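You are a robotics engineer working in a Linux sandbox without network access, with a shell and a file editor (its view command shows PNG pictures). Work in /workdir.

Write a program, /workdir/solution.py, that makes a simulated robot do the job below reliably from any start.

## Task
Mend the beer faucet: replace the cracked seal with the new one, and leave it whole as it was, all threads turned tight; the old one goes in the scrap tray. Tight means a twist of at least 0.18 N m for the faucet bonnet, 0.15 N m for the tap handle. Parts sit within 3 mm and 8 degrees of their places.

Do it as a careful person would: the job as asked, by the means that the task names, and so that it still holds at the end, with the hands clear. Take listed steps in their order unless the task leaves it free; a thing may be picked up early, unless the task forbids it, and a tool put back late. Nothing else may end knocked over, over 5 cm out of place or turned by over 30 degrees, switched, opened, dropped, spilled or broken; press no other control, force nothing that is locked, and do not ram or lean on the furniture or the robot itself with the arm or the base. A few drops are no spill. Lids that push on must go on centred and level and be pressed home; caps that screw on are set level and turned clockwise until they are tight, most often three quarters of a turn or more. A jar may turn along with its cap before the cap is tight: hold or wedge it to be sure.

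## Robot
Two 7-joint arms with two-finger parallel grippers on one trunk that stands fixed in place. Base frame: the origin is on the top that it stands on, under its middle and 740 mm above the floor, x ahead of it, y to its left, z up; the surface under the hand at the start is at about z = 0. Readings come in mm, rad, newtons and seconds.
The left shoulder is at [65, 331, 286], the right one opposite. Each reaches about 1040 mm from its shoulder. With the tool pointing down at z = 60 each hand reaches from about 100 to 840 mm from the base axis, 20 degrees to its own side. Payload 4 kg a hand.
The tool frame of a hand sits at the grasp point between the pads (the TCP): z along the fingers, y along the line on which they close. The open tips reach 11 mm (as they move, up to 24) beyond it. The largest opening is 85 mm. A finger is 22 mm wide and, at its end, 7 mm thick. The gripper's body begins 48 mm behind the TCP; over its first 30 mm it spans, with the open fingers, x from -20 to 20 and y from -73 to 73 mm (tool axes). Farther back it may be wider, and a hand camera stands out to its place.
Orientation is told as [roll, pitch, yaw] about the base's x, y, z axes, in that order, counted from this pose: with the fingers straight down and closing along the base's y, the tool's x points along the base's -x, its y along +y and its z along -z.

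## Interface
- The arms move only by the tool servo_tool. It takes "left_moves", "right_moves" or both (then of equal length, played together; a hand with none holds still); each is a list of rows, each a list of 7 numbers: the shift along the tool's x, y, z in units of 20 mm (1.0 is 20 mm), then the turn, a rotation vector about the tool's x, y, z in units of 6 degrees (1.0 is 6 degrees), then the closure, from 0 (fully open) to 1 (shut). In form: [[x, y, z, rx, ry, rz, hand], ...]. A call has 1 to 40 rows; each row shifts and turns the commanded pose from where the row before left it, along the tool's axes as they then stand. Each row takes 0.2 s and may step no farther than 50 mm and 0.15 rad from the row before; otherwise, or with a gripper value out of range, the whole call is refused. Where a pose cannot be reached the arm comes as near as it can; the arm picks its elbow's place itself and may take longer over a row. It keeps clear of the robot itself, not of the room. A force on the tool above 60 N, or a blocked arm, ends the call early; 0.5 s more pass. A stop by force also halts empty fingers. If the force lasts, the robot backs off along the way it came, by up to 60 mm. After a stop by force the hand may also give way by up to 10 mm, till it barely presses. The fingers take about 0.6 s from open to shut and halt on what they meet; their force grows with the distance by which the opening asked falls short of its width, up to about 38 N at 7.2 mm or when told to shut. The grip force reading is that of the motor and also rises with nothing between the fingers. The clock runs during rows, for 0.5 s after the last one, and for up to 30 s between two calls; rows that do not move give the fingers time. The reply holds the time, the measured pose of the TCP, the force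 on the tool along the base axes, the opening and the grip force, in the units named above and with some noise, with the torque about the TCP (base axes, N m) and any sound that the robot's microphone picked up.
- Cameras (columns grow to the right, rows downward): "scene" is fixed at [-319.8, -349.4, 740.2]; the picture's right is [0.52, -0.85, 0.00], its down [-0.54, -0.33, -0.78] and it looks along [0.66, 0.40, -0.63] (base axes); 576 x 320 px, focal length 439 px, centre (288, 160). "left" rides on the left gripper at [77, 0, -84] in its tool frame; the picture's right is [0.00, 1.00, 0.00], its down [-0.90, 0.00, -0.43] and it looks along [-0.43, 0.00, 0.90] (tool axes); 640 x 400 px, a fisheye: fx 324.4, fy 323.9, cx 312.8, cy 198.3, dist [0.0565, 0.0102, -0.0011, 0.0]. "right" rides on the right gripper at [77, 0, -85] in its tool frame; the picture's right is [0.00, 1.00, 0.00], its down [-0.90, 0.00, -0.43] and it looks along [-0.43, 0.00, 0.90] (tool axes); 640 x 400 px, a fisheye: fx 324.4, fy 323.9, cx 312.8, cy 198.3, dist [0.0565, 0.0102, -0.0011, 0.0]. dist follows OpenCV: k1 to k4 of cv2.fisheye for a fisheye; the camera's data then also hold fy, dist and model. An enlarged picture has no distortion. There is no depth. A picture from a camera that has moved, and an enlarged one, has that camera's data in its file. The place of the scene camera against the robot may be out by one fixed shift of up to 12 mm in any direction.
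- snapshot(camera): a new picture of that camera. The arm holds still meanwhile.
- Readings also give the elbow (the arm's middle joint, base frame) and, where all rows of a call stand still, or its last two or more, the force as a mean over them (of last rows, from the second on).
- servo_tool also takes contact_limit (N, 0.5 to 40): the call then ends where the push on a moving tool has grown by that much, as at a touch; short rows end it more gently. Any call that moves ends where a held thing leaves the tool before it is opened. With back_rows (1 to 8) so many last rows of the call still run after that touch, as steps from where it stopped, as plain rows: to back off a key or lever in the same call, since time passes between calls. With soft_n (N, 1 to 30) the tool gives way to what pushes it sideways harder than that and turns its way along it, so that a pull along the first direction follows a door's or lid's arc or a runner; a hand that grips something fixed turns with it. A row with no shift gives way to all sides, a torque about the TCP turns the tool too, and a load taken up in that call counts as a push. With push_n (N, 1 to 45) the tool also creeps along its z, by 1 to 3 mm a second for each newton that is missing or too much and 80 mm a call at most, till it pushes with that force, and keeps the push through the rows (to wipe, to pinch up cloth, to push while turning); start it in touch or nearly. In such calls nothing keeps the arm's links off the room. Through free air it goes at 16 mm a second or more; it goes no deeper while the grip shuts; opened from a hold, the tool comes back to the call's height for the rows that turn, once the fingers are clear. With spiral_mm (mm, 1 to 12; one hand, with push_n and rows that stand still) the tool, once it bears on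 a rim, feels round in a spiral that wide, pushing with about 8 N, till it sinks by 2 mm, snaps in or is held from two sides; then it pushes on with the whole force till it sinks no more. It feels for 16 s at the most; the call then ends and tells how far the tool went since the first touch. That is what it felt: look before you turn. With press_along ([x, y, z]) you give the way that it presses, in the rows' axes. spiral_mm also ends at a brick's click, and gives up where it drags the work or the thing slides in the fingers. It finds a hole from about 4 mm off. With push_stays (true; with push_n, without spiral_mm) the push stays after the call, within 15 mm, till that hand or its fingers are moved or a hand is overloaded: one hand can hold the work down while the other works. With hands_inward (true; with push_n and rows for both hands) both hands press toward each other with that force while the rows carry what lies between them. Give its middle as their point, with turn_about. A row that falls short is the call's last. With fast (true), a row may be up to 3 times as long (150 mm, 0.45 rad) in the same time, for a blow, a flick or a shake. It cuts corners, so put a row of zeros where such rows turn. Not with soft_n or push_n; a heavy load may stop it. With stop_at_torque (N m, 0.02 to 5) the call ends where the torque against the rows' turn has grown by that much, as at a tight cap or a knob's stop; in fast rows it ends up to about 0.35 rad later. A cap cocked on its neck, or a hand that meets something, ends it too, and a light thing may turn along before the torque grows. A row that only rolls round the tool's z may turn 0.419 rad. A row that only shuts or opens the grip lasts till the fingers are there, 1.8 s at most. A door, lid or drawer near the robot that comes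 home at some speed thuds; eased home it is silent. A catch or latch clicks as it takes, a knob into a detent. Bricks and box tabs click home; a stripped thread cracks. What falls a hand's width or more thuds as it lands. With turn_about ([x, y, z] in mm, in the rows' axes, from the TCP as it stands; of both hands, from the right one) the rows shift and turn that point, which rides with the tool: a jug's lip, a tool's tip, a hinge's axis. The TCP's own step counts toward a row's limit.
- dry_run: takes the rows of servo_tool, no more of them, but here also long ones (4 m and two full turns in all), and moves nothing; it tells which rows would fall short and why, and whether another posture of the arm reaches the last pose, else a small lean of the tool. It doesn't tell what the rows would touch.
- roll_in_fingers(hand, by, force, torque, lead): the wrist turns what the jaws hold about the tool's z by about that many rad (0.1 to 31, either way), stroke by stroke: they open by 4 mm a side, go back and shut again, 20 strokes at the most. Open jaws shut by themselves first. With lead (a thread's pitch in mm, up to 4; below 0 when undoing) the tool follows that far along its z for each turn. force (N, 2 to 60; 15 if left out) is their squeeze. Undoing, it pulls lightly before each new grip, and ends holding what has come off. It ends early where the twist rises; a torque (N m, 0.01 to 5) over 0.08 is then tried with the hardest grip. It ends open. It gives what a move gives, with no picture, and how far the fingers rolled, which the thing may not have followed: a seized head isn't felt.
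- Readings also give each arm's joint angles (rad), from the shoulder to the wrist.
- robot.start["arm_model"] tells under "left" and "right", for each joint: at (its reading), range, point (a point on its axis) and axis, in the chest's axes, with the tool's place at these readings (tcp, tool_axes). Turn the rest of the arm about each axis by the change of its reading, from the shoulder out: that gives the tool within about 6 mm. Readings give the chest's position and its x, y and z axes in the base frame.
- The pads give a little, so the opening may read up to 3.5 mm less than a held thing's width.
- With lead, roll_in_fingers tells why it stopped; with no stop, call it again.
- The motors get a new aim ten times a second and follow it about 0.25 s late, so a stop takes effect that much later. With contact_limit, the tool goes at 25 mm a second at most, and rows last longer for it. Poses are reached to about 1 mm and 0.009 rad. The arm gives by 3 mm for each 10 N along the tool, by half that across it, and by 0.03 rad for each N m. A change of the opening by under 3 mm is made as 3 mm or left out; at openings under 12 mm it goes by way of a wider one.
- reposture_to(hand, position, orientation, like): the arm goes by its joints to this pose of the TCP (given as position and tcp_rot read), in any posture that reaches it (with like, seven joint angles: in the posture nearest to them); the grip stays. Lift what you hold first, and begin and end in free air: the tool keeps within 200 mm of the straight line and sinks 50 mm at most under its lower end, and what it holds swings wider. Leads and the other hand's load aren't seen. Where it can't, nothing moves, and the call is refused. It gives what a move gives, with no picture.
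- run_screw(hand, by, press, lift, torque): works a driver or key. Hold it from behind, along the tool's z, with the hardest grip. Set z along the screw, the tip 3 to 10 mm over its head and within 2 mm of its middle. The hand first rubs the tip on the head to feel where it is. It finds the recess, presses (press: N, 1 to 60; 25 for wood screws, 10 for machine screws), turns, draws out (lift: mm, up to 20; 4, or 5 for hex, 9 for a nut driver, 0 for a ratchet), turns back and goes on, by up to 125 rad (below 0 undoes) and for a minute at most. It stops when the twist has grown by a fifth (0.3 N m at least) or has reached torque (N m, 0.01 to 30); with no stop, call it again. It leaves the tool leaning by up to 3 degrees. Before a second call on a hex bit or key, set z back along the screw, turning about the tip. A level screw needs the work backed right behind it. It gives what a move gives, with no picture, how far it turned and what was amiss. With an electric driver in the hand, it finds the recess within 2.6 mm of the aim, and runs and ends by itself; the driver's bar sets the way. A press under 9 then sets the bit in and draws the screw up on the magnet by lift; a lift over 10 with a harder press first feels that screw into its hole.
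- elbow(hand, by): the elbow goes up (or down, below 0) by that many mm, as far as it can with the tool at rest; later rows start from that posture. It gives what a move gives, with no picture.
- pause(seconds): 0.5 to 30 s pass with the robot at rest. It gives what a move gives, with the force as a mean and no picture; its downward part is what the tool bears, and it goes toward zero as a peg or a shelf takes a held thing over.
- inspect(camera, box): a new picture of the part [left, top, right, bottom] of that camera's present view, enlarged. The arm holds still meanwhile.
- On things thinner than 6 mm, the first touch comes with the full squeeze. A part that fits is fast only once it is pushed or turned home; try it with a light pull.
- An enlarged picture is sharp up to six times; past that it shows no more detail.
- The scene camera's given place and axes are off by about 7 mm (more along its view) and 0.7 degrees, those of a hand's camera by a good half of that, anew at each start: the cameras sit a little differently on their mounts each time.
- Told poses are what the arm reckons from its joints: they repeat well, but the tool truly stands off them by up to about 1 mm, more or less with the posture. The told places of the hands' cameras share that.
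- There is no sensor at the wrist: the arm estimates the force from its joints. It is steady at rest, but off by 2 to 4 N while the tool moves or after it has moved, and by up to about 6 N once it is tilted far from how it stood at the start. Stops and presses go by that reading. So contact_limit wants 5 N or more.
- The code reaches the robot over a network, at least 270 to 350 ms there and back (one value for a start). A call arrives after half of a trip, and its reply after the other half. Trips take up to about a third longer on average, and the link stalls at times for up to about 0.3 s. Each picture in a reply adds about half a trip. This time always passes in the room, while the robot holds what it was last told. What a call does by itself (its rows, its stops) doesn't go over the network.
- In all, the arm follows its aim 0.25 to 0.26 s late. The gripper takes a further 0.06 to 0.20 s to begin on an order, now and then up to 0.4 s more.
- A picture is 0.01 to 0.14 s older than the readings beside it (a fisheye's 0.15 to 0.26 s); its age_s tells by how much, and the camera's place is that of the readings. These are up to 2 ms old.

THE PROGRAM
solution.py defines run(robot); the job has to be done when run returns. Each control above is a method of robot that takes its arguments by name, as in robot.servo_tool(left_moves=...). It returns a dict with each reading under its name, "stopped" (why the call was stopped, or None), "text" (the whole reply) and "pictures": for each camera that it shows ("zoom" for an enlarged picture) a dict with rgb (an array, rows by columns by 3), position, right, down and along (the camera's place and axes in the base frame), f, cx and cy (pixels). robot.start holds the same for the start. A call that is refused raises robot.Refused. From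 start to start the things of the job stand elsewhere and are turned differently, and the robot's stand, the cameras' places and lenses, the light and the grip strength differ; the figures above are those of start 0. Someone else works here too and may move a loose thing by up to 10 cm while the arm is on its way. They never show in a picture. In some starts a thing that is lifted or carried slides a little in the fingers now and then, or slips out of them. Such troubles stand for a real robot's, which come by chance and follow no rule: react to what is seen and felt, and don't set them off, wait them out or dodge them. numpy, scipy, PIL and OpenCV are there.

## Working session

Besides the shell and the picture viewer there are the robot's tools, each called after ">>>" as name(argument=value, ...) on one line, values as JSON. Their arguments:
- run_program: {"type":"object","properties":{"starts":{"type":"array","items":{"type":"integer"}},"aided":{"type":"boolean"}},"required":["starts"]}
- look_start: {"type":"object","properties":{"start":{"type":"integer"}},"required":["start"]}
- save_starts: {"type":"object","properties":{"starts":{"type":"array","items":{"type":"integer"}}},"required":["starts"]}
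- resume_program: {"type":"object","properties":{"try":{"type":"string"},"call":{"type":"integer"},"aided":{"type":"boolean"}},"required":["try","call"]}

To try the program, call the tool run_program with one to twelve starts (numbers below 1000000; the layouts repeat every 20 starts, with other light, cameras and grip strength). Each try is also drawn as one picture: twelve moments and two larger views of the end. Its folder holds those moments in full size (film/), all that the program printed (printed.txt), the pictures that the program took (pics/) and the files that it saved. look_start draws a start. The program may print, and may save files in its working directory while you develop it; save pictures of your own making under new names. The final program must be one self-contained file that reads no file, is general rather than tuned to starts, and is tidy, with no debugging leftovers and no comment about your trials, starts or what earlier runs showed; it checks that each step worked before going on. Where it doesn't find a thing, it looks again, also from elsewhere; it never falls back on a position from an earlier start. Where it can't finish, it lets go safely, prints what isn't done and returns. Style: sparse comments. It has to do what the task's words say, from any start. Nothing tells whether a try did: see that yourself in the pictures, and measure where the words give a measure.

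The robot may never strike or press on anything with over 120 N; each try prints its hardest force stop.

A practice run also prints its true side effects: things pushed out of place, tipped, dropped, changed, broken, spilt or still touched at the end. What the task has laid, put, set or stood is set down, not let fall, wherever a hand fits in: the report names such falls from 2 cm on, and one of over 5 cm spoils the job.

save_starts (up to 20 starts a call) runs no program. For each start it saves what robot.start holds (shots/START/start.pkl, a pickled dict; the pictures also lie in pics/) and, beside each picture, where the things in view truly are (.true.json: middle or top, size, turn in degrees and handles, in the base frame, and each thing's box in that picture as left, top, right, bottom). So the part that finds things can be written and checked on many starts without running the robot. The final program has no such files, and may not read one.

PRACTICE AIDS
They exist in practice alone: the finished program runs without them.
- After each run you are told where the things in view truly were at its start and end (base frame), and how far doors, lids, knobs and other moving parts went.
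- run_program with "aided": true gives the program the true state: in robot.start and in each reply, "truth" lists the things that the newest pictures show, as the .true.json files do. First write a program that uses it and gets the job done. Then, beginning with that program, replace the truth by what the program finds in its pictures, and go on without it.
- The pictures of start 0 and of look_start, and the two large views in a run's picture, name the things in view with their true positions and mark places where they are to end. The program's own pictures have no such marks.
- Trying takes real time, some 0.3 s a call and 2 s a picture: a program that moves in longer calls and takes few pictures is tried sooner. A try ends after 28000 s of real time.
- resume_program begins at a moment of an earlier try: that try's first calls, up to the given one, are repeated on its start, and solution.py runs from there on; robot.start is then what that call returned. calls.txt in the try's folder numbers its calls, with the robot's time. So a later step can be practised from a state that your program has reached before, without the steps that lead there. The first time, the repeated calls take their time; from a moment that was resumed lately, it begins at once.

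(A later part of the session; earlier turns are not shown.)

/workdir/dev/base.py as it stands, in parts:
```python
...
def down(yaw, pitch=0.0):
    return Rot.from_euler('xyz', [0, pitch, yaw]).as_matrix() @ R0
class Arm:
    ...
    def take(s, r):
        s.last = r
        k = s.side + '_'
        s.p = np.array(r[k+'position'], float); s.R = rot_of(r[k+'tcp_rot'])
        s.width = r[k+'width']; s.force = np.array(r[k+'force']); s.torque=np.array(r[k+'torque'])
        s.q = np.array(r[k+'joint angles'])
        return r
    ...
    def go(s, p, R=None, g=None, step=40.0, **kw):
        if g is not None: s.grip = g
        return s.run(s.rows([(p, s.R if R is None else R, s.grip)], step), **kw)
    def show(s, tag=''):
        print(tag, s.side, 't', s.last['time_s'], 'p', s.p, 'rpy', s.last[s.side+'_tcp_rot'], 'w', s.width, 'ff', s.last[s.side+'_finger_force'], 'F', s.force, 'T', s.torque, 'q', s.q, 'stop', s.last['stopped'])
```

>>> run_program(starts=[0], aided=true)

```text
start 0: the program ran to its end; ended at 26 s after 20 calls; force stops 0; side effects: none; picture: runs/002_start0/film.png
truly, at the start (base frame, mm): new seal middle [149.0, -122.0, 5.0], turned 135.0 degrees; brass ferrule middle [223.0, 40.0, 96.0], turned -90.0 degrees; faucet bonnet middle [223.0, 40.0, 77.0], turned -90.0 degrees; tap handle middle [223.0, 40.0, 136.0], turned -90.0 degrees; scrap top [294.0, 171.0, 4.0], turned -88.0 degrees; peg block middle [270.0, -150.0, 12.0], turned -90.0 degrees; faucet leaflet middle [518.0, 111.0, 133.0], turned -99.0 degrees; scrap tray middle [294.0, 171.0, 11.0], turned -88.0 degrees; long brown tile middle [328.0, 355.0, 6.0], turned -90.0 degrees; short white tile middle [195.0, 325.0, 6.0], turned 0.0 degrees; short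 black tile middle [270.0, 370.0, 6.0], turned -90.0 degrees; small teal tile middle [190.0, 384.0, 6.0], turned -90.0 degrees
truly, at the end (base frame, mm): new seal middle [149.0, -122.0, 5.0], turned 135.0 degrees; brass ferrule middle [223.0, 40.0, 96.0], turned -90.0 degrees; faucet bonnet middle [223.0, 40.0, 77.0], turned -90.0 degrees; tap handle middle [223.0, 40.0, 136.0], turned -90.0 degrees; scrap top [294.0, 171.0, 4.0], turned -88.0 degrees; peg block middle [270.0, -150.0, 12.0], turned -90.0 degrees; scrap tray middle [294.0, 171.0, 11.0], turned -88.0 degrees; faucet leaflet middle [518.0, 111.0, 133.0], turned -99.0 degrees; long brown tile middle [328.0, 355.0, 6.0], turned -90.0 degrees; short black tile middle [270.0, 370.0, 6.0], turned -90.0 degrees; short white tile middle [195.0, 325.0, 6.0], turned 0.0 degrees; square black tile middle [305.0, 455.0, 6.0], turned -90.0 degrees; small teal tile middle [190.0, 384.0, 6.0], turned -90.0 degrees; large cream tile middle [205.0, 455.0, 6.0], turned 0.0 degrees
119.8, 364.2]
right_tcp_rot: [-0.002, 0.0, -0.002]
right_force: [-0.1, 0.0, -0.1]
right_torque: [0.01, -0.03, 0.0]
right_width: 85.2
right_finger_force: 0.0
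right_joint angles: [0.25, 0.143, -0.428, 1.532, 0.061, 1.478, 2.459]
right_elbow: [117.0, -321.0, 702.9]
left joints allow a turn about the tool's z of: [1.047, -6.109]
chest position: [0.1, -0.1, 285.8]
chest axes: [[1.0, 0.0, 0.0], [0.0, 1.0, 0.0], [0.0, 0.0, 1.0]] ['stopped', 'text', 'time_s', 'left_position', 'left_tcp_rot', 'left_force', 'left_torque', 'left_width', 'left_finger_force', 'left_joint angles', 'left_elbow', 'right_position', 'right_tcp_rot', 'right_force', 'right_torque', 'right_width', 'right_finger_force', 'right_joint angles', 'right_elbow', "left joints allow a turn about the tool's z of", 'chest position', 'chest axes', 'truth', 'pictures'] []
leaf right t 3.9 p [339.8  90.5 270. ] rpy [-0.001, -0.702, -0.146] w 85.2 ff 0.0 F [ 0.5 -1.1 -1.2] T [ 0.03 -0.07  0.17] q [1.403 0.456 0.023 1.637 0.771 1.154 1.248] stop None
over right t 7.5 p [250.   40.4 330.3] rpy [0.002, -0.005, -0.004] w 85.2 ff 0.0 F [ 0.5  0.  -1.1] T [0.05 0.21 0.02] q [ 0.979  0.258 -0.157  1.485  0.045  1.396  2.   ] stop None
over right t 9.4 p [249.4  38.6 219.4] rpy [-0.002, 0.009, 0.003] w 85.2 ff 0.0 F [ 0.2 -0.1  0.4] T [-0.05  0.14  0.06] q [ 0.99   0.349 -0.133  1.733  0.044  1.068  2.011] stop None
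side right t 13.5 p [223.3 -19.3 219.7] rpy [-0.004, -0.004, 1.566] w 85.2 ff 0.0 F [ 1.5  0.  -0.1] T [0.2  0.3  0.21] q [ 0.182  0.489 -1.269  1.909  0.522  1.127  3.054] stop None
side right t 16.2 p [222.9 -40.9 130.3] rpy [0.003, -0.499, 1.576] w 85.2 ff 0.1 F [ 0.  -1.3  0.7] T [0.1  0.05 0.13] q [-0.152  0.494 -1.127  2.496  1.314  0.115  2.592] stop None
2.47 times; it has an f, cx and cy of its own ['stopped', 'text', '2.47 times; it has an f, cx and cy of its own', 'truth', 'pictures'] {'position': array([ 223.9, -148.6,  167.5]), 'right': array([-1.    , -0.0073,  0.0036]), 'down': array([-0.0013,  0.588 ,  0.8088]), 'along': array([-0.008 ,  0.8088, -0.588 ]), 'f': 800.3, 'cx': 299.1, 'cy': 343.6, 'age_s': 0.24, 'rgb': (640, 640, 3)}
peg right t 22.6 p [ 290.8 -150.6  121. ] rpy [-0.007, 0.001, 0.0] w 85.2 ff 0.1 F [-0.2 -0.6 -0.6] T [ 0.06 -0.09  0.12] q [-0.115  0.494 -1.031  2.236  0.642  0.754  1.778] stop None
seal right t 25.0 p [ 188.7 -122.    69.8] rpy [0.0, 0.0, 0.002] w 85.2 ff 0.0 F [ 1.5 -1.8 -0.7] T [0.29 0.26 0.12] q [ 0.408  0.499 -0.792  2.45   0.85   0.471  1.215] stop None
```

```bash
cd /workdir; ls -R runs/002_start0; cat runs/002_start0/calls.txt; head -c 5000 runs/002_start0/printed.txt
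```

```text
runs/002_start0:
calls.txt
film
film.png
pics
printed.txt
solution.py

runs/002_start0/film:
00_0s.png
01_0s.png
02_5s.png
03_5s.png
04_13s.png
05_13s.png
06_19s.png
07_19s.png
08_25s.png
09_25s.png
10_26s.png
11_26s.png

runs/002_start0/pics:
000_left.json
000_left.png
000_right.json
000_right.png
000_scene.json
000_scene.png
003_right.json
003_right.png
004_zoom.json
004_zoom.png
005_zoom.json
005_zoom.png
008_right.json
008_right.png
010_right.json
010_right.png
013_right.json
013_right.png
015_right.json
015_right.png
016_zoom.json
016_zoom.png
020_right.json
020_right.png
021_zoom.json
021_zoom.png
024_right.json
024_right.png
1 1.6 s servo_tool
2 3.9 s servo_tool
3 4.3 s snapshot
4 4.8 s inspect
5 5.3 s inspect
6 7.5 s servo_tool
7 7.8 s snapshot
8 9.4 s servo_tool
9 9.7 s snapshot
10 13.5 s servo_tool
11 13.8 s snapshot
12 16.2 s servo_tool
13 16.5 s snapshot
14 17.0 s inspect
15 19.3 s servo_tool
16 22.6 s servo_tool
17 22.9 s snapshot
18 23.4 s inspect
19 25.0 s servo_tool
20 25.3 s snapshot
[{'name': 'new seal', 'centre': [149.0, -122.0, 5.0], 'size': [18.0, 18.0, 9.0], 'yaw': 135.0, 'tilt': 0, 'foot_top_z': [0.0, 9.0]}, {'name': 'brass ferrule', 'centre': [223.0, 40.0, 96.0], 'size': [21.0, 21.0, 12.0], 'yaw': -90.0, 'tilt': 0, 'foot_top_z': [90.0, 102.0]}, {'name': 'faucet bonnet', 'centre': [223.0, 40.0, 77.0], 'size': [30.0, 30.0, 26.0], 'yaw': -90.0, 'tilt': 0, 'foot_top_z': [64.0, 90.0]}, {'name': 'tap handle', 'centre': [223.0, 40.0, 136.0], 'size': [27.0, 27.0, 68.0], 'yaw': -90.0, 'tilt': 0, 'foot_top_z': [102.0, 170.0]}, {'name': 'scrap', 'top': [294.0, 171.0, 4.0], 'size': [104.0, 79.0], 'yaw': -88.0}, {'name': 'peg block', 'centre': [270.0, -150.0, 12.0], 'size': [50.0, 170.0, 23.0], 'yaw': -90.0, 'tilt': 0, 'foot_top_z': [0.0, 23.0]},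 {'name': 'faucet leaflet', 'centre': [518.0, 111.0, 133.0], 'size': [420.0, 193.0, 265.0], 'yaw': -99.0, 'tilt': 0, 'foot_top_z': [0.0, 265.0]}, {'name': 'scrap tray', 'centre': [294.0, 171.0, 11.0], 'size': [110.0, 85.0, 22.0], 'yaw': -88.0, 'tilt': 0, 'foot_top_z': [0.0, 22.0]}, {'name': 'long brown tile', 'centre': [328.0, 355.0, 6.0], 'size': [81.0, 25.0, 12.0], 'yaw': -90.0, 'tilt': 0, 'foot_top_z': [0.0, 12.0]}, {'name': 'short white tile', 'centre': [195.0, 325.0, 6.0], 'size': [53.0, 25.0, 12.0], 'yaw': 0.0, 'tilt': 0, 'foot_top_z': [0.0, 12.0]}, {'name': 'short black tile', 'centre': [270.0, 370.0, 6.0], 'size': [53.0, 25.0, 12.0], 'yaw': -90.0, 'tilt': 0, 'foot_top_z': [0.0, 12.0]}, {'name': 'small teal tile', 'centre': [190.0, 384.0, 6.0], 'size': [25.0, 25.0, 12.0], 'yaw': -90.0, 'tilt': 0, 'foot_top_z': [0.0, 12.0]}]
time_s: 1.6
left_position: [315.9, 330.4, 419.8]
left_tcp_rot: [-0.002, 0.0, 0.002]
left_force: [-0.2, -0.7, 0.6]
left_torque: [0.26, 0.07, 0.13]
left_width: 85.2
left_finger_force: 0.0
left_joint angles: [1.264, -0.318, 0.874, 1.644, 0.243, 1.7, 2.759]
left_elbow: [29.0, 452.9, 687.1]
right_position: [356.6, -119.8, 364.2]
right_tcp_rot: [-0.002, 0.0, -0.002]
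right_force: [-0.1, 0.0, -0.1]
right_torque: [0.01, -0.03, 0.0]
right_width: 85.2
right_finger_force: 0.0
right_joint angles: [0.25, 0.143, -0.428, 1.532, 0.061, 1.478, 2.459]
right_elbow: [117.0, -321.0, 702.9]
left joints allow a turn about the tool's z of: [1.047, -6.109]
chest position: [0.1, -0.1, 285.8]
chest axes: [[1.0, 0.0, 0.0], [0.0, 1.0, 0.0], [0.0, 0.0, 1.0]] ['stopped', 'text', 'time_s', 'left_position', 'left_tcp_rot', 'left_force', 'left_torque', 'left_width', 'left_finger_force', 'left_joint angles', 'left_elbow', 'right_position', 'right_tcp_rot', 'right_force', 'right_torque', 'right_width', 'right_finger_force', 'right_joint angles', 'right_elbow', "left joints allow a turn about the tool's z of", 'chest position', 'chest axes', 'truth', 'pictures'] []
leaf right t 3.9 p [339.8  90.5 270. ] rpy [-0.001, -0.702, -0.146] w 85.2 ff 0.0 F [ 0.5 -1.1 -1.2] T [ 0.03 -0.07  0.17] q [1.403 0.456 0.023 1.637 0.771 1.154 1.248] stop None
over right t 7.5 p [250.   40.4 330.3] rpy [0.002, -0.005, -0.004] w 85.2 ff 0.0 F [ 0.5  0.  -1.1] T [0.05 0.21 0.02] q [ 0.979  0.258 -0.157  1.485  0.045  1.396  2.   ] stop None
over right t 9.4 p [249.4  38.6 219.4] rpy [-0.002, 0.009, 0.003] w 85.2 ff 0.0 F [ 0.2 -0.1  0.4] T [-0.05  0.14  0.06] q [ 0.99   0.349 -0.133  1.733  0.044  1.068  2.011] stop None
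side right t 13.5 p [223.3 -19.3 219.7] rpy [-0.004, -0.004, 1.566] w 85.2 ff 0.0 F [ 1.5  0.  -0.1] T [0.2  0.3  0.21] q [ 0.182  0.489 -1.269  1.909  0.522  1.127  3.054] stop None
side right t 16.2 p [222.9 -40.9 130.3] rpy [0.003, -0.499, 1.576] w 85.2 ff 0.1 F [ 0.  -1.3  0.7] T [0.1  0.05 0.13] q [-0.152  0.494 -1.127  2.496  1.314  0.115  2.592] stop None
2.47 times; it has an f, cx and cy of its own ['stopped', 'text', '2.47 times; it has an f, cx and cy of its own', 'truth', 'pictures'] {'position': array([ 223.9, -148.6,  167.5]), 'right': array([-1.    , -0.0073,  0.0036]), 'down': array([-0.0013,  0.588 ,  0.8088]), 'along': array([-0.008 ,  0.8088, -0.588 ]), 'f': 800.3, 'cx': 299.1, 'cy': 343.6, 'age_s': 0.24, 'rgb': (640, 640, 3)}
peg right t 22.6 p [ 290.8 -150.6  121. ] rpy [-0.007, 0.001, 0.0] w 85.2 ff 0.1 F [-0.2 -0.6 -0.6] T [ 0.06 -0.09  0.12] q [-0.115  0.494 -1.031  2.236  0.642  0.754  1.778] stop None
seal right t 25.0 p [ 188.7 -122.    69.8] rpy [0.0, 0.0, 0.002] w 85.2 ff 0.0 F [ 1.5 -1.8 -0.7] T [0.29 0.26 0.12] q [ 0.408  0.499 -0.792  2.45   0.85   0.471  1.215] stop None
```

View /workdir/runs/002_start0/film.png

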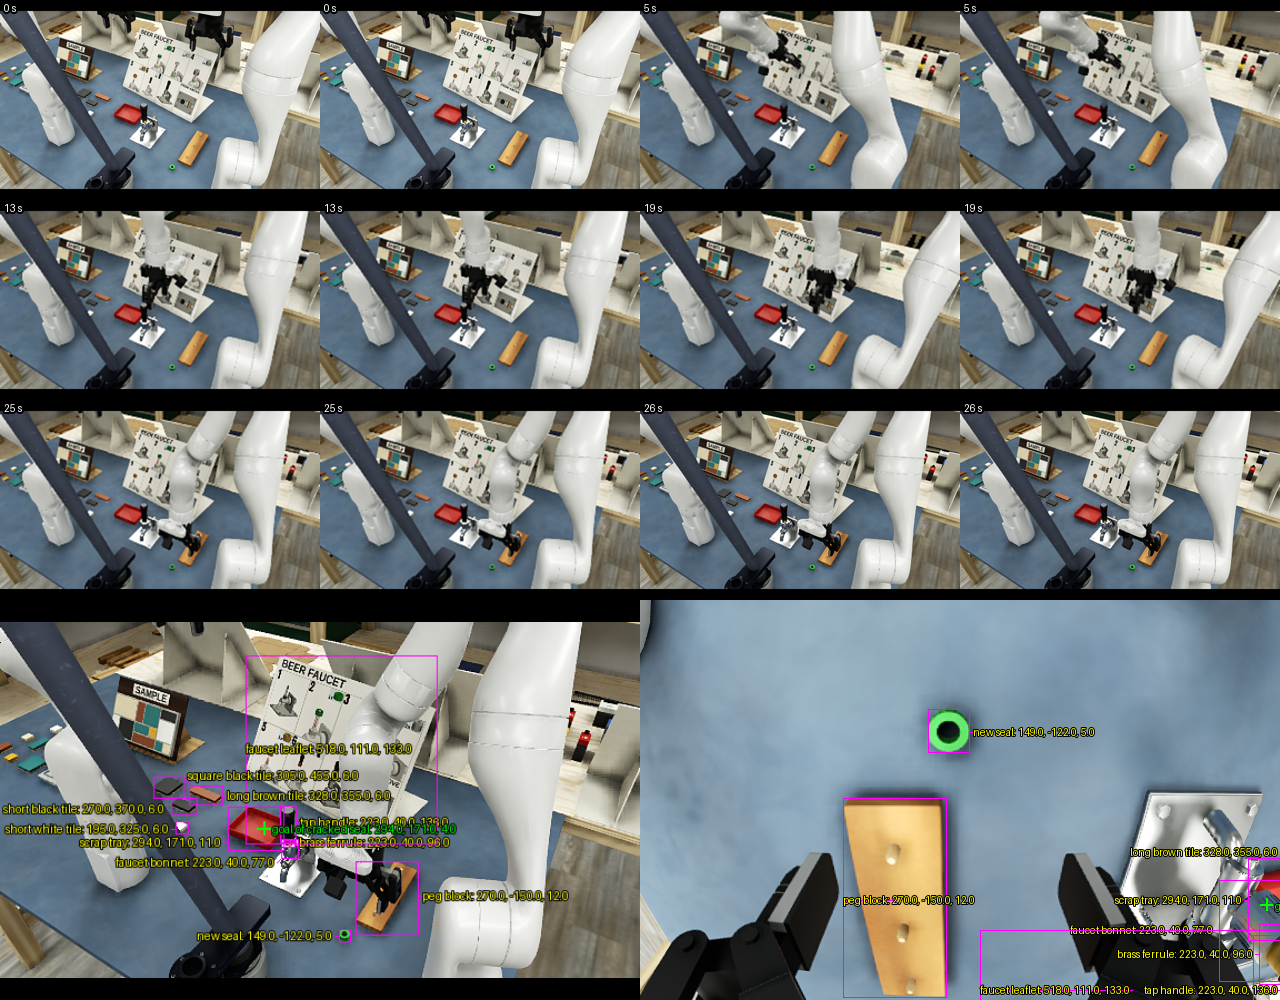

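```bash
cd /workdir; cat > dev/mont.py <<'EOF'
import sys
from PIL import Image, ImageDraw
import os
# usage: mont.py out cols [opts] files
out=sys.argv[1]; cols=int(sys.argv[2]); fs=sys.argv[3:]
sc=1.0; flip=False
while fs and fs[0].startswith('-'):
    o=fs.pop(0)
    if o=='-f': flip=True
    else: sc=float(o[1:])
ims=[Image.open(f).convert('RGB') for f in fs]
if flip: ims=[i.rotate(180) for i in ims]
ims=[i.resize((int(i.width*sc),int(i.height*sc)),Image.LANCZOS) for i in ims]
w=max(i.width for i in ims); h=max(i.height for i in ims)
rows=(len(ims)+cols-1)//cols
W=Image.new('RGB',(w*cols,h*rows))
for k,(i,f) in enumerate(zip(ims,fs)):
    d=ImageDraw.Draw(i); t='/'.join(f.split('/')[-3:]).replace('/pics','').replace('.png','')
    d.rectangle([0,0,6*len(t)+4,11],fill=(0,0,0)); d.text((2,0),t,fill=(255,255,0))
    W.paste(i,(w*(k%cols),h*(k//cols)))
W.save(out)
EOF
P=runs/002_start0/pics; python3 dev/mont.py /tmp/a.png 1 -f -2 $P/004_zoom.png $P/005_zoom.png; python3 dev/mont.py /tmp/b.png 2 -f $P/008_right.png $P/010_right.png $P/013_right.png $P/015_right.png $P/020_right.png $P/024_right.png;  python3 dev/mont.py /tmp/c.png 2 -f $P/016_zoom.png $P/021_zoom.png
```

```text
(no output)
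```

View /tmp/a.png

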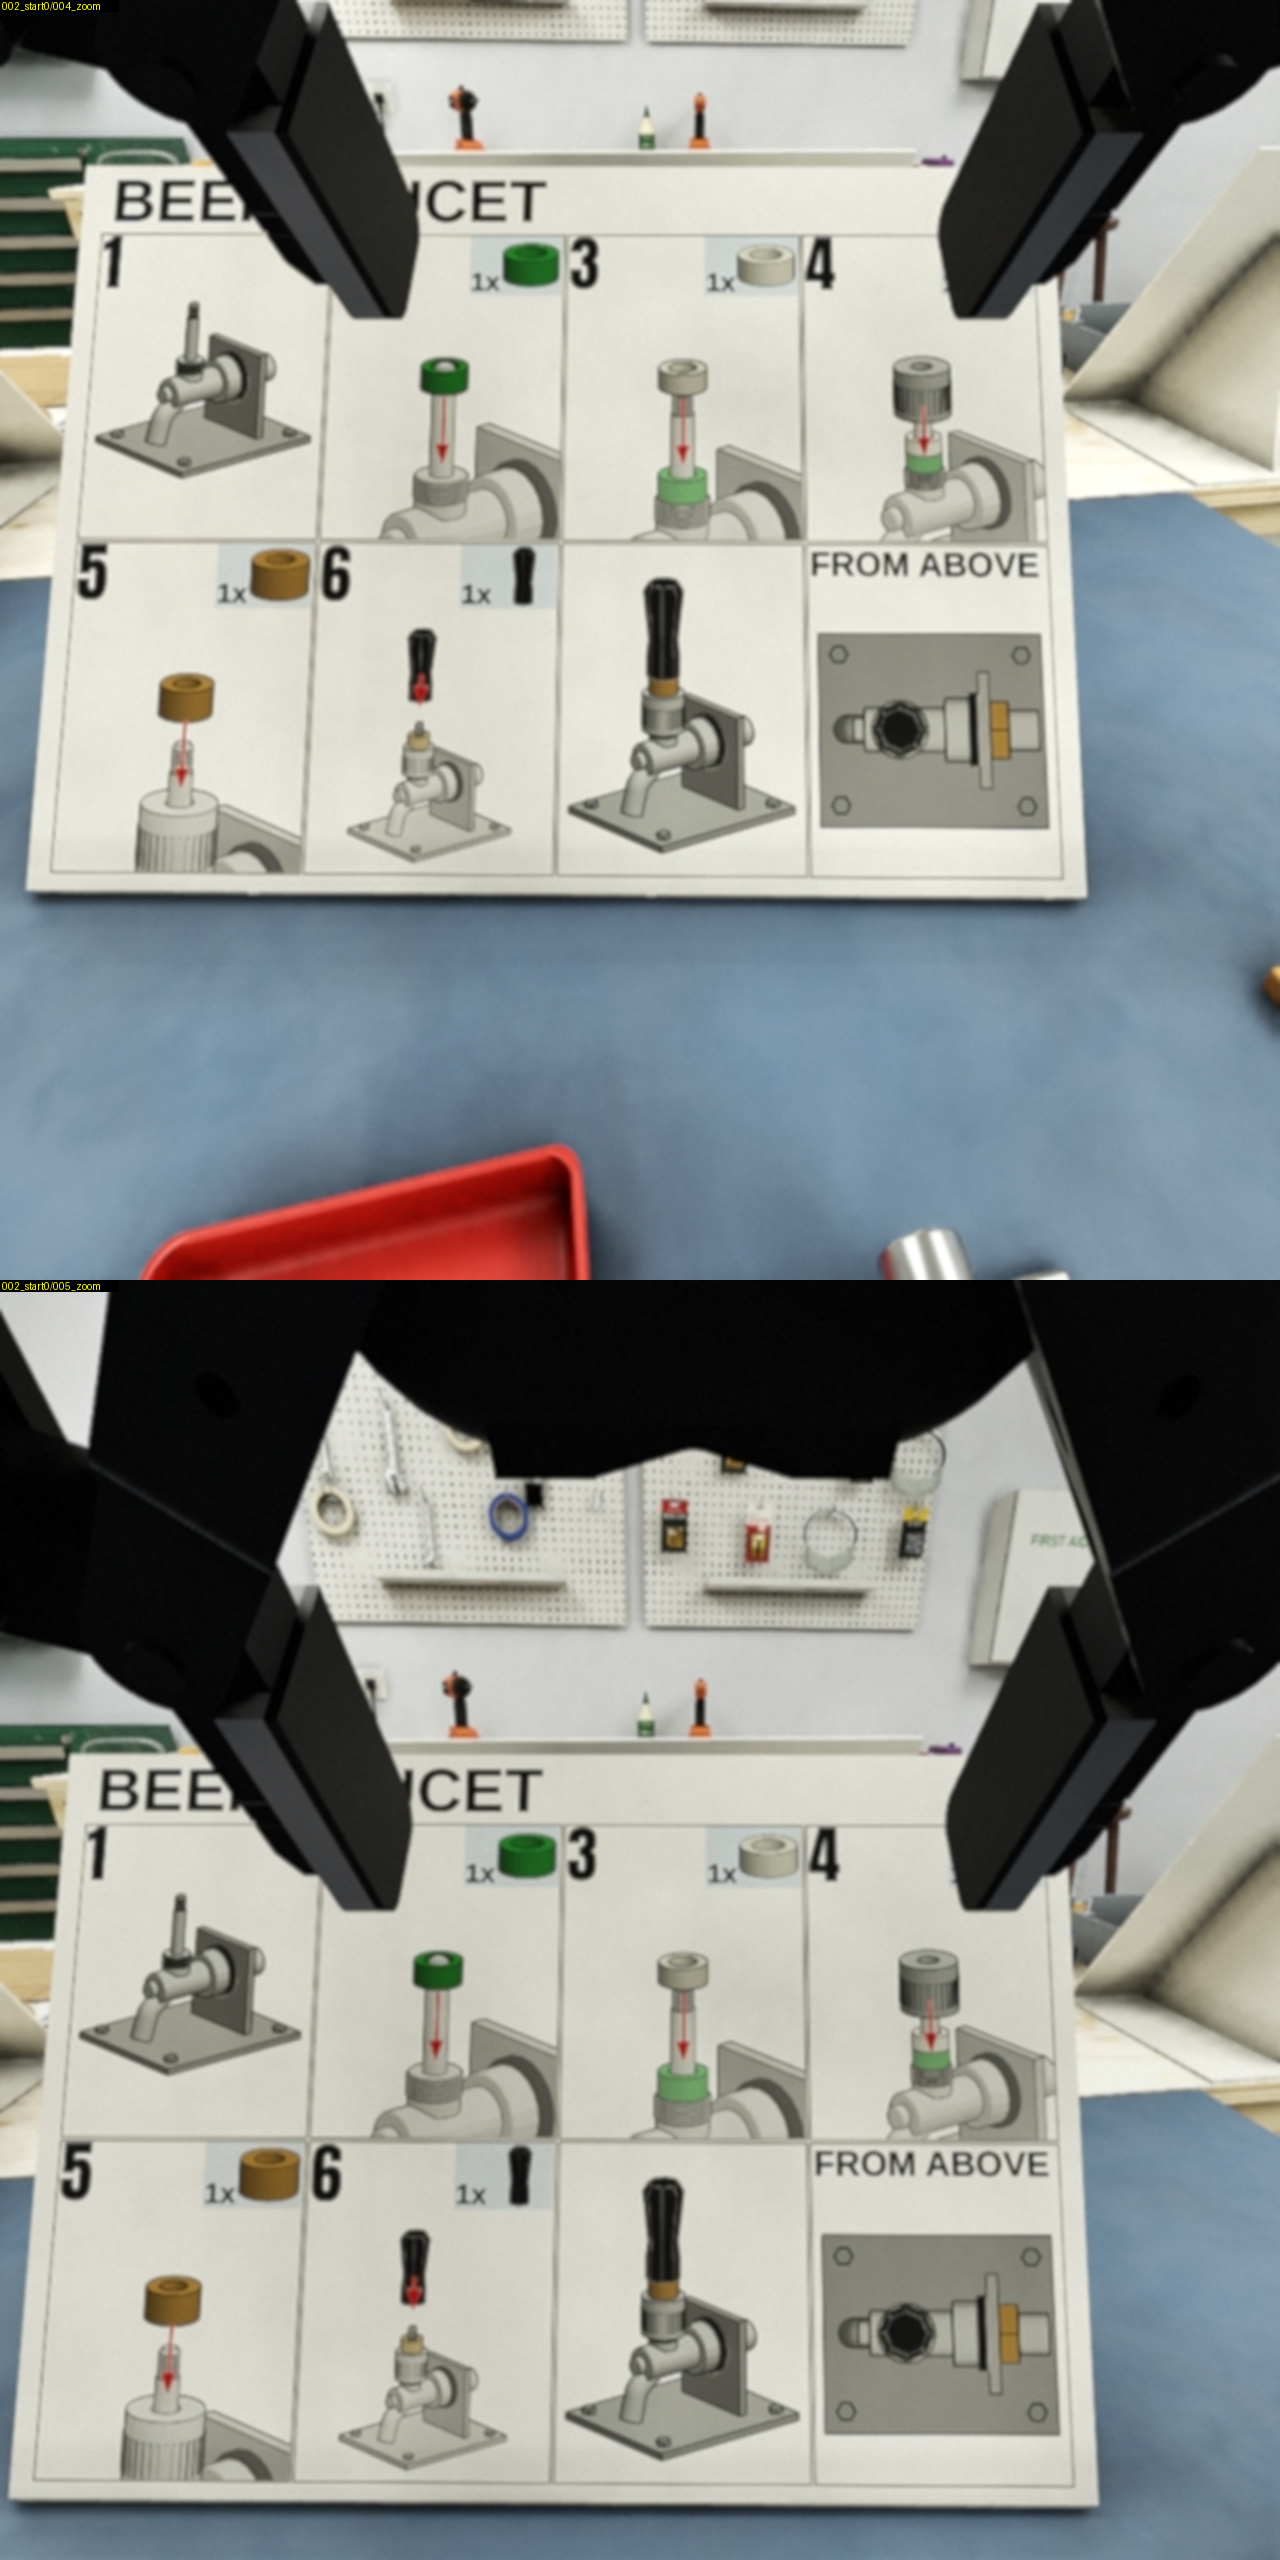

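View /tmp/b.png

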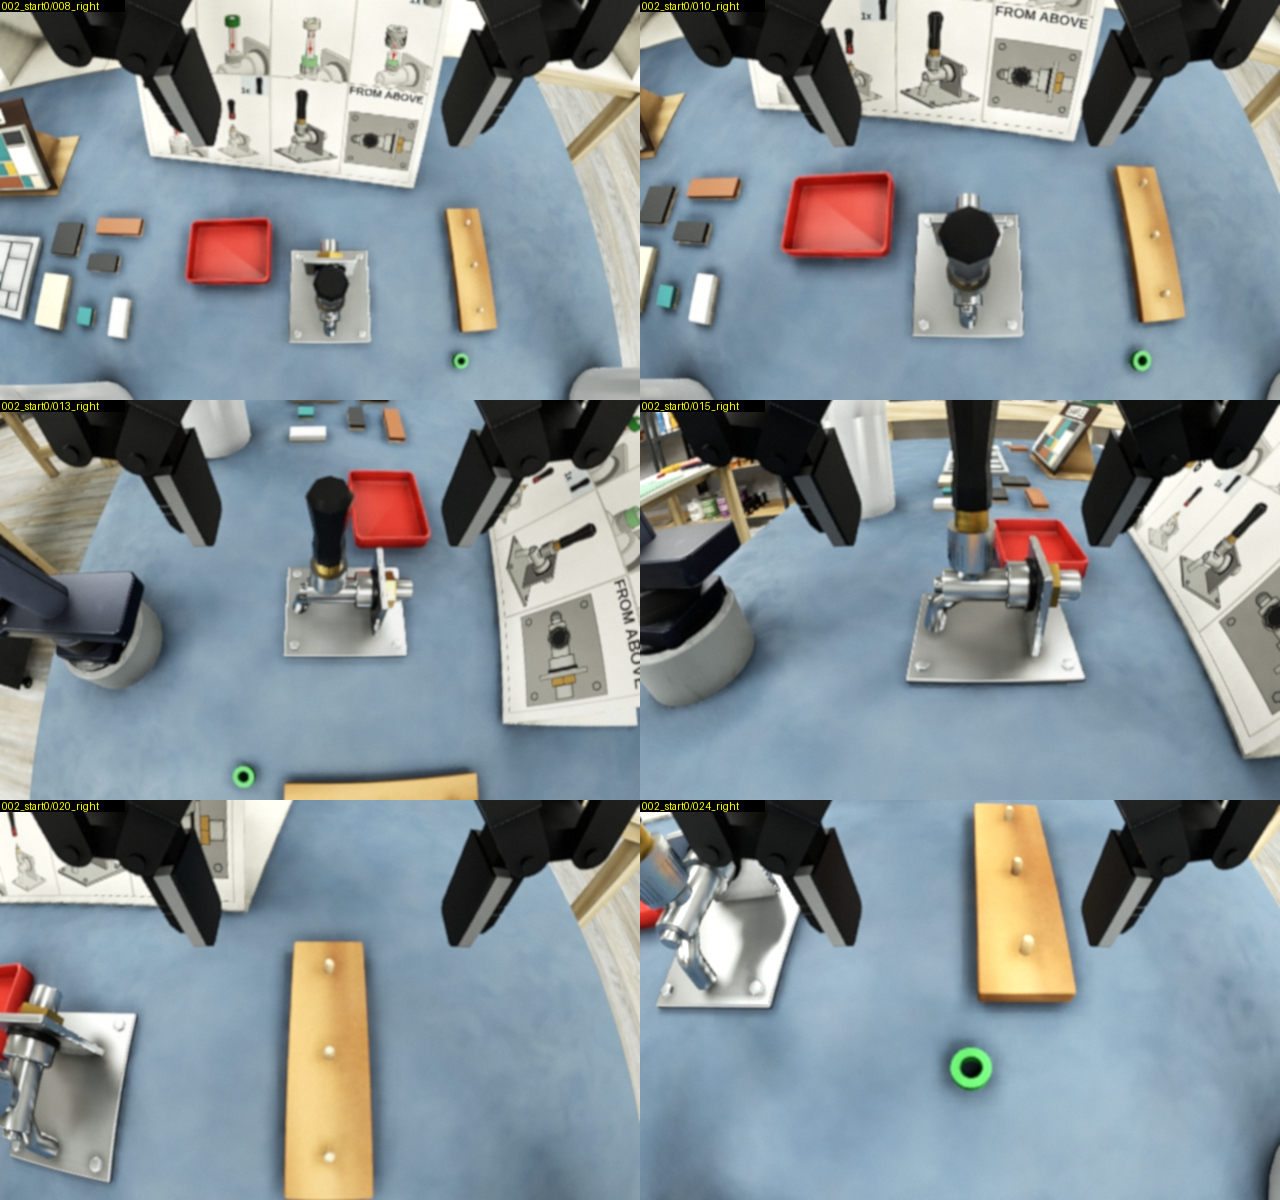

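View /tmp/c.png

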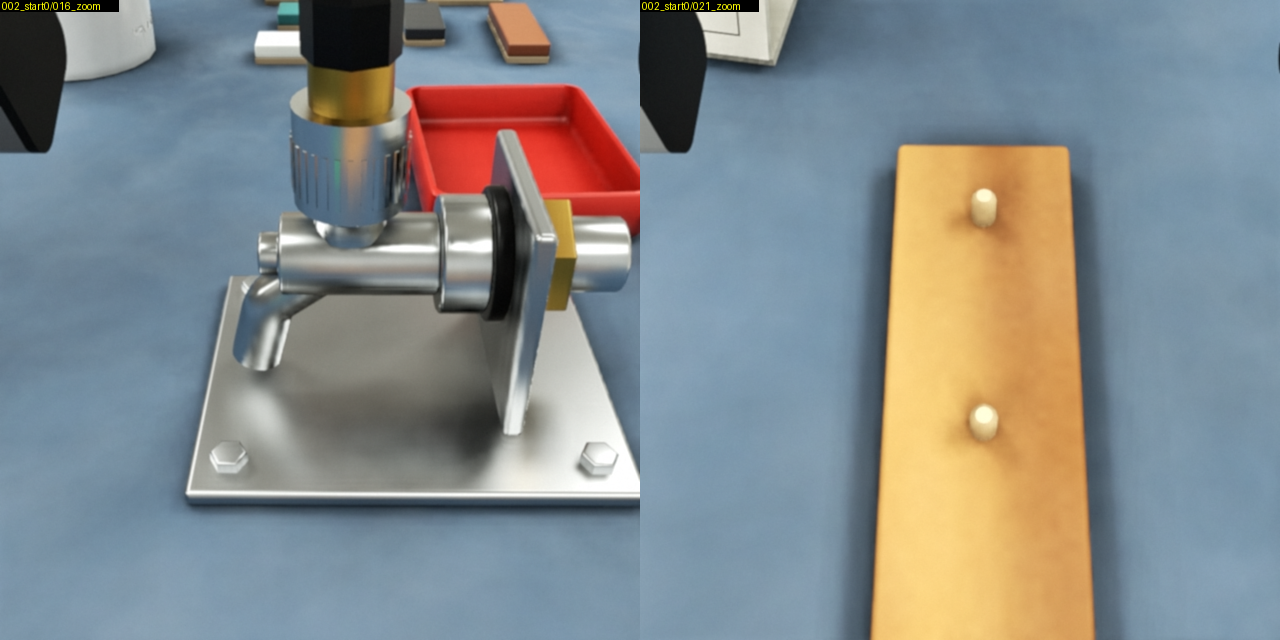

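```bash
cd /workdir
cat >> dev/base.py <<'EOF'
def T(r, *names):
    for t in r.get('truth', []):
        if any(n in t['name'] for n in names): print('   truth', t['name'], t.get('centre'), t.get('size'), t.get('yaw'), t.get('tilt'), t.get('foot_top_z'))
def extra(r):
    print('   ', [l for l in r['text'].split('\n') if not l.startswith(('left_','right_','chest','time_s'))])
def look(robot, cam, pt, half=60, pic=None):
    r = robot.snapshot(camera=cam) if pic is None else pic
    c = r['pictures'][cam]
    d = np.array(pt)-c['position']; x,y,z = d@c['right'], d@c['down'], d@c['along']
    rr = np.hypot(x,y); th = np.arctan2(rr,z); k=c['dist']; td = th*(1+k[0]*th**2+k[1]*th**4+k[2]*th**6)
    u = c['cx']+c['f']*td*x/rr; v = c['cy']+c['fy']*td*y/rr
    return robot.inspect(camera=cam, box=[int(max(0,u-half)),int(max(0,v-half)),int(min(640,u+half)),int(min(400,v+half))])
PARTS=('seal','washer','bonnet','ferrule','handle','ring','cup')
EOF
cat dev/base.py > solution.py; cat >> solution.py <<'EOF'
def run(robot):
    A = Arm(robot, 'right'); L = Arm(robot,'left')
    r = L.go([223,200,300], down(-np.pi/2,-0.0)); L.show()
    r = L.go([223,170,130], down(-np.pi/2,-0.8)); L.show()
    A.take(r)
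    T(look(robot,'left',[223,40,120],70),*PARTS)
    A.go([223,40,230], down(-np.pi/2*0), g=0.5); A.show()
    A.go([223,40,160]); A.show()
    A.go([223,40,160]); A.show()
    A.run([[0,0,0,0,0,0,0.75]]); A.show('grip')
    r=A.take(robot.pause(seconds=0.5)); A.show('grip')
    T(look(robot,'left',[223,40,140],70),*PARTS)
    for i in range(3):
        r = A.take(robot.roll_in_fingers(hand='right', by=-6.28, force=25, lead=-1.5)); A.show('roll'); extra(r)
        T(look(robot,'left',[223,40,120],70),*PARTS)
        if A.width<28: break
EOF
```

```text
(no output)
```

>>> run_program(starts=[0], aided=true)

```text
start 0: the program ran to its end; ended at 205 s after 20 calls; force stops 0; side effects: none; picture: runs/003_start0/film.png
truly, at the start (base frame, mm): new seal middle [149.0, -122.0, 5.0], turned 135.0 degrees; brass ferrule middle [223.0, 40.0, 96.0], turned -90.0 degrees; faucet bonnet middle [223.0, 40.0, 77.0], turned -90.0 degrees; tap handle middle [223.0, 40.0, 136.0], turned -90.0 degrees; scrap top [294.0, 171.0, 4.0], turned -88.0 degrees; peg block middle [270.0, -150.0, 12.0], turned -90.0 degrees; faucet leaflet middle [518.0, 111.0, 133.0], turned -99.0 degrees; scrap tray middle [294.0, 171.0, 11.0], turned -88.0 degrees; long brown tile middle [328.0, 355.0, 6.0], turned -90.0 degrees; short white tile middle [195.0, 325.0, 6.0], turned 0.0 degrees; short black tile middle [270.0, 370.0, 6.0], turned -90.0 degrees; small teal tile middle [190.0, 384.0, 6.0], turned -90.0 degrees
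truly, at the end (base frame, mm): new seal middle [149.0, -122.0, 5.0], turned 135.0 degrees; brass ferrule middle [223.0, 40.0, 100.0], turned -89.0 degrees; faucet bonnet middle [223.0, 40.0, 81.0], turned -89.0 degrees; tap handle middle [223.0, 40.0, 140.0], turned -82.0 degrees; scrap top [294.0, 171.0, 4.0], turned -88.0 degrees; scrap tray middle [294.0, 171.0, 11.0], turned -88.0 degrees; short white tile middle [195.0, 325.0, 6.0], turned 0.0 degrees; peg block middle [270.0, -150.0, 12.0], turned -90.0 degrees; short black tile middle [270.0, 370.0, 6.0], turned -90.0 degrees; long brown tile middle [328.0, 355.0, 6.0], turned -90.0 degrees; small teal tile middle [190.0, 384.0, 6.0], turned -90.0 degrees; faucet leaflet middle [518.0, 111.0, 133.0], turned -99.0 degrees; large cream tile middle [205.0, 455.0, 6.0], turned 0.0 degrees; square black tile middle [305.0, 455.0, 6.0], turned -90.0 degrees
8 159.6] rpy [0.002, 0.0, 0.003] w 42.4 ff 0.1 F [ 1.4 -1.3 -1. ] T [0.17 0.33 0.28] q [ 0.766  0.463 -0.538  1.861  0.297  0.897  1.7  ] stop None
grip right t 13.1 p [222.4  39.3 159.8] rpy [0.002, 0.0, 0.003] w 26.0 ff 18.1 F [ 2.2 -3.6 -0.2] T [0.18 0.35 0.27] q [ 0.766  0.463 -0.538  1.862  0.297  0.895  1.7  ] stop None
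grip right t 14.4 p [222.4  39.3 159.8] rpy [0.002, 0.0, 0.003] w 26.0 ff 18.0 F [ 2.2 -3.6 -0.3] T [0.18 0.36 0.25] q [ 0.766  0.463 -0.538  1.862  0.297  0.895  1.7  ] stop None
   truth new seal [149.0, -122.0, 5.0] [18.0, 18.0, 9.0] 135.0 0 [0.0, 9.0]
   truth brass ferrule [223.0, 40.0, 96.0] [21.0, 21.0, 12.0] -90.0 0 [90.0, 102.0]
   truth faucet bonnet [223.0, 40.0, 77.0] [30.0, 30.0, 26.0] -90.0 0 [64.0, 90.0]
   truth tap handle [223.0, 40.0, 136.0] [27.0, 27.0, 68.0] -90.0 0 [102.0, 170.0]
roll right t 64.2 p [223.5  39.6 160.7] rpy [-0.009, -0.002, -0.037] w 38.4 ff 0.1 F [ 1.1 -0.8 -1.3] T [-0.01  0.26  0.21] q [ 0.576  0.557 -0.845  1.843  0.499  0.977  1.468] stop None
    ['fingers rolled: -6.283', 'strokes: 6']
   truth new seal [149.0, -122.0, 5.0] [18.0, 18.0, 9.0] 135.0 0 [0.0, 9.0]
   truth brass ferrule [223.0, 40.0, 97.0] [21.0, 21.0, 12.0] -95.0 0 [91.0, 103.0]
   truth faucet bonnet [223.0, 40.0, 78.0] [30.0, 30.0, 26.0] -95.0 0 [65.0, 91.0]
   truth tap handle [223.0, 40.0, 137.0] [27.0, 27.0, 68.0] -92.0 0 [103.0, 171.0]
roll right t 129.5 p [223.3  39.4 161.8] rpy [-0.009, -0.011, -0.1] w 38.4 ff 0.2 F [ 0.4 -0.7 -0.9] T [0.1  0.25 0.06] q [ 0.564  0.565 -0.88   1.843  0.531  0.993  1.37 ] stop None
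    ['fingers rolled: -6.213', 'strokes: 7']
   truth new seal [149.0, -122.0, 5.0] [18.0, 18.0, 9.0] 135.0 0 [0.0, 9.0]
   truth brass ferrule [223.0, 40.0, 98.0] [21.0, 21.0, 12.0] -90.0 0 [92.0, 104.0]
   truth faucet bonnet [223.0, 40.0, 79.0] [30.0, 30.0, 26.0] -90.0 0 [66.0, 93.0]
   truth tap handle [223.0, 40.0, 138.0] [27.0, 27.0, 68.0] -86.0 0 [104.0, 172.0]
roll right t 204.3 p [223.2  39.5 164. ] rpy [0.009, 0.0, 2.99] w 40.0 ff 0.1 F [-1.1 -0.5 -2.6] T [ 0.17 -0.25  0.15] q [ 1.108  0.401 -0.061  1.859  0.033  0.89  -1.337] stop None
    ['fingers rolled: -6.266', 'strokes: 8']
   truth new seal [149.0, -122.0, 5.0] [18.0, 18.0, 9.0] 135.0 0 [0.0, 9.0]
   truth brass ferrule [223.0, 40.0, 100.0] [21.0, 21.0, 12.0] -89.0 0 [94.0, 106.0]
   truth faucet bonnet [223.0, 40.0, 81.0] [30.0, 30.0, 26.0] -89.0 0 [68.0, 94.0]
   truth tap handle [223.0, 40.0, 140.0] [27.0, 27.0, 68.0] -82.0 0 [106.0, 174.0]
```

```bash
cd /workdir; P=runs/003_start0/pics; ls $P; python3 dev/mont.py /tmp/a.png 3 -f -0.8 $P/*zoom.png; head -c 2500 runs/003_start0/printed.txt
```

```text
000_left.json
000_left.png
000_right.json
000_right.png
000_scene.json
000_scene.png
003_left.json
003_left.png
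005_zoom.json
005_zoom.png
012_left.json
012_left.png
013_zoom.json
013_zoom.png
016_left.json
016_left.png
017_zoom.json
017_zoom.png
020_left.json
020_left.png
021_zoom.json
021_zoom.png
024_left.json
024_left.png
025_zoom.json
025_zoom.png
 left t 3.1 p [222.8 200.2 299.9] rpy [-0.002, 0.0, -1.572] w 85.2 ff 0.0 F [-1.2  0.4  0.6] T [ 0.13 -0.14  0.15] q [ 2.36  -0.7    0.846  2.096  0.503  1.557  3.06 ] stop None
 left t 4.7 p [223.3 181.7 199.1] rpy [0.005, -0.477, -1.573] w 85.2 ff 0.1 F [0.2 1.3 1.5] T [0.15 0.04 0.35] q [ 2.395 -1.286  0.677  2.531  0.871  1.34   2.691] stop None
   truth new seal [149.0, -122.0, 5.0] [18.0, 18.0, 9.0] 135.0 0 [0.0, 9.0]
   truth brass ferrule [223.0, 40.0, 96.0] [21.0, 21.0, 12.0] -90.0 0 [90.0, 102.0]
   truth faucet bonnet [223.0, 40.0, 77.0] [30.0, 30.0, 26.0] -90.0 0 [64.0, 90.0]
   truth tap handle [223.0, 40.0, 136.0] [27.0, 27.0, 68.0] -90.0 0 [102.0, 170.0]
 right t 8.7 p [223.3  39.1 230.8] rpy [0.002, 0.0, 0.003] w 42.4 ff 0.0 F [-1.1  0.4 -0.6] T [-0.03 -0.07  0.14] q [ 0.728  0.361 -0.571  1.74   0.215  1.101  1.777] stop None
 right t 9.9 p [224.   40.4 159.4] rpy [0.0, 0.0, 0.003] w 42.4 ff 0.1 F [ 1.1 -0.8 -0.2] T [0.01 0.23 0.29] q [ 0.764  0.466 -0.536  1.857  0.297  0.899  1.705] stop None
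 right t 11.7 p [222.4  39.8 159.6] rpy [0.002, 0.0, 0.003] w 42.4 ff 0.1 F [ 1.4 -1.3 -1. ] T [0.17 0.33 0.28] q [ 0.766  0.463 -0.538  1.861  0.297  0.897  1.7  ] stop None
grip right t 13.1 p [222.4  39.3 159.8] rpy [0.002, 0.0, 0.003] w 26.0 ff 18.1 F [ 2.2 -3.6 -0.2] T [0.18 0.35 0.27] q [ 0.766  0.463 -0.538  1.862  0.297  0.895  1.7  ] stop None
grip right t 14.4 p [222.4  39.3 159.8] rpy [0.002, 0.0, 0.003] w 26.0 ff 18.0 F [ 2.2 -3.6 -0.3] T [0.18 0.36 0.25] q [ 0.766  0.463 -0.538  1.862  0.297  0.895  1.7  ] stop None
   truth new seal [149.0, -122.0, 5.0] [18.0, 18.0, 9.0] 135.0 0 [0.0, 9.0]
   truth brass ferrule [223.0, 40.0, 96.0] [21.0, 21.0, 12.0] -90.0 0 [90.0, 102.0]
   truth faucet bonnet [223.0, 40.0, 77.0] [30.0, 30.0, 26.0] -90.0 0 [64.0, 90.0]
   truth tap handle [223.0, 40.0, 136.0] [27.0, 27.0, 68.0] -90.0 0 [102.0, 170.0]
roll right t 64.2 p [223.5  39.6 160.7] rpy [-0.009, -0.002, -0.037] w 38.4 ff 0.1 F [ 1.1 -0.8 -1.3] T [-0.01  0.26  0.21] q [ 0.576  0.557 -0.845  1.843  0.499  0.977  1.468] stop None
    ['fingers rolled: -6.283', 'strokes: 6']
   truth new seal [149.0, -122.0, 5.0] [18.0, 18.0, 9.0] 135.0 0 [0.0, 9.0]
   truth brass ferrule [223.0, 40.0, 97.0] [21.0, 21.0, 12.0] -95.0 0 [91.0, 103.0]
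   truth faucet bonnet [223.0, 40.0, 78.0] [30.0, 30.0, 26.0] -95.0 0 [65.0, 91.0]
   truth tap handle [223.0, 40.0, 137.0] [27.0, 27.0, 68.0] -92.0 0 [103.0, 171.0]
roll right t 129.5 p [223.3  39.4 161.8] rpy [-0.009, 
```

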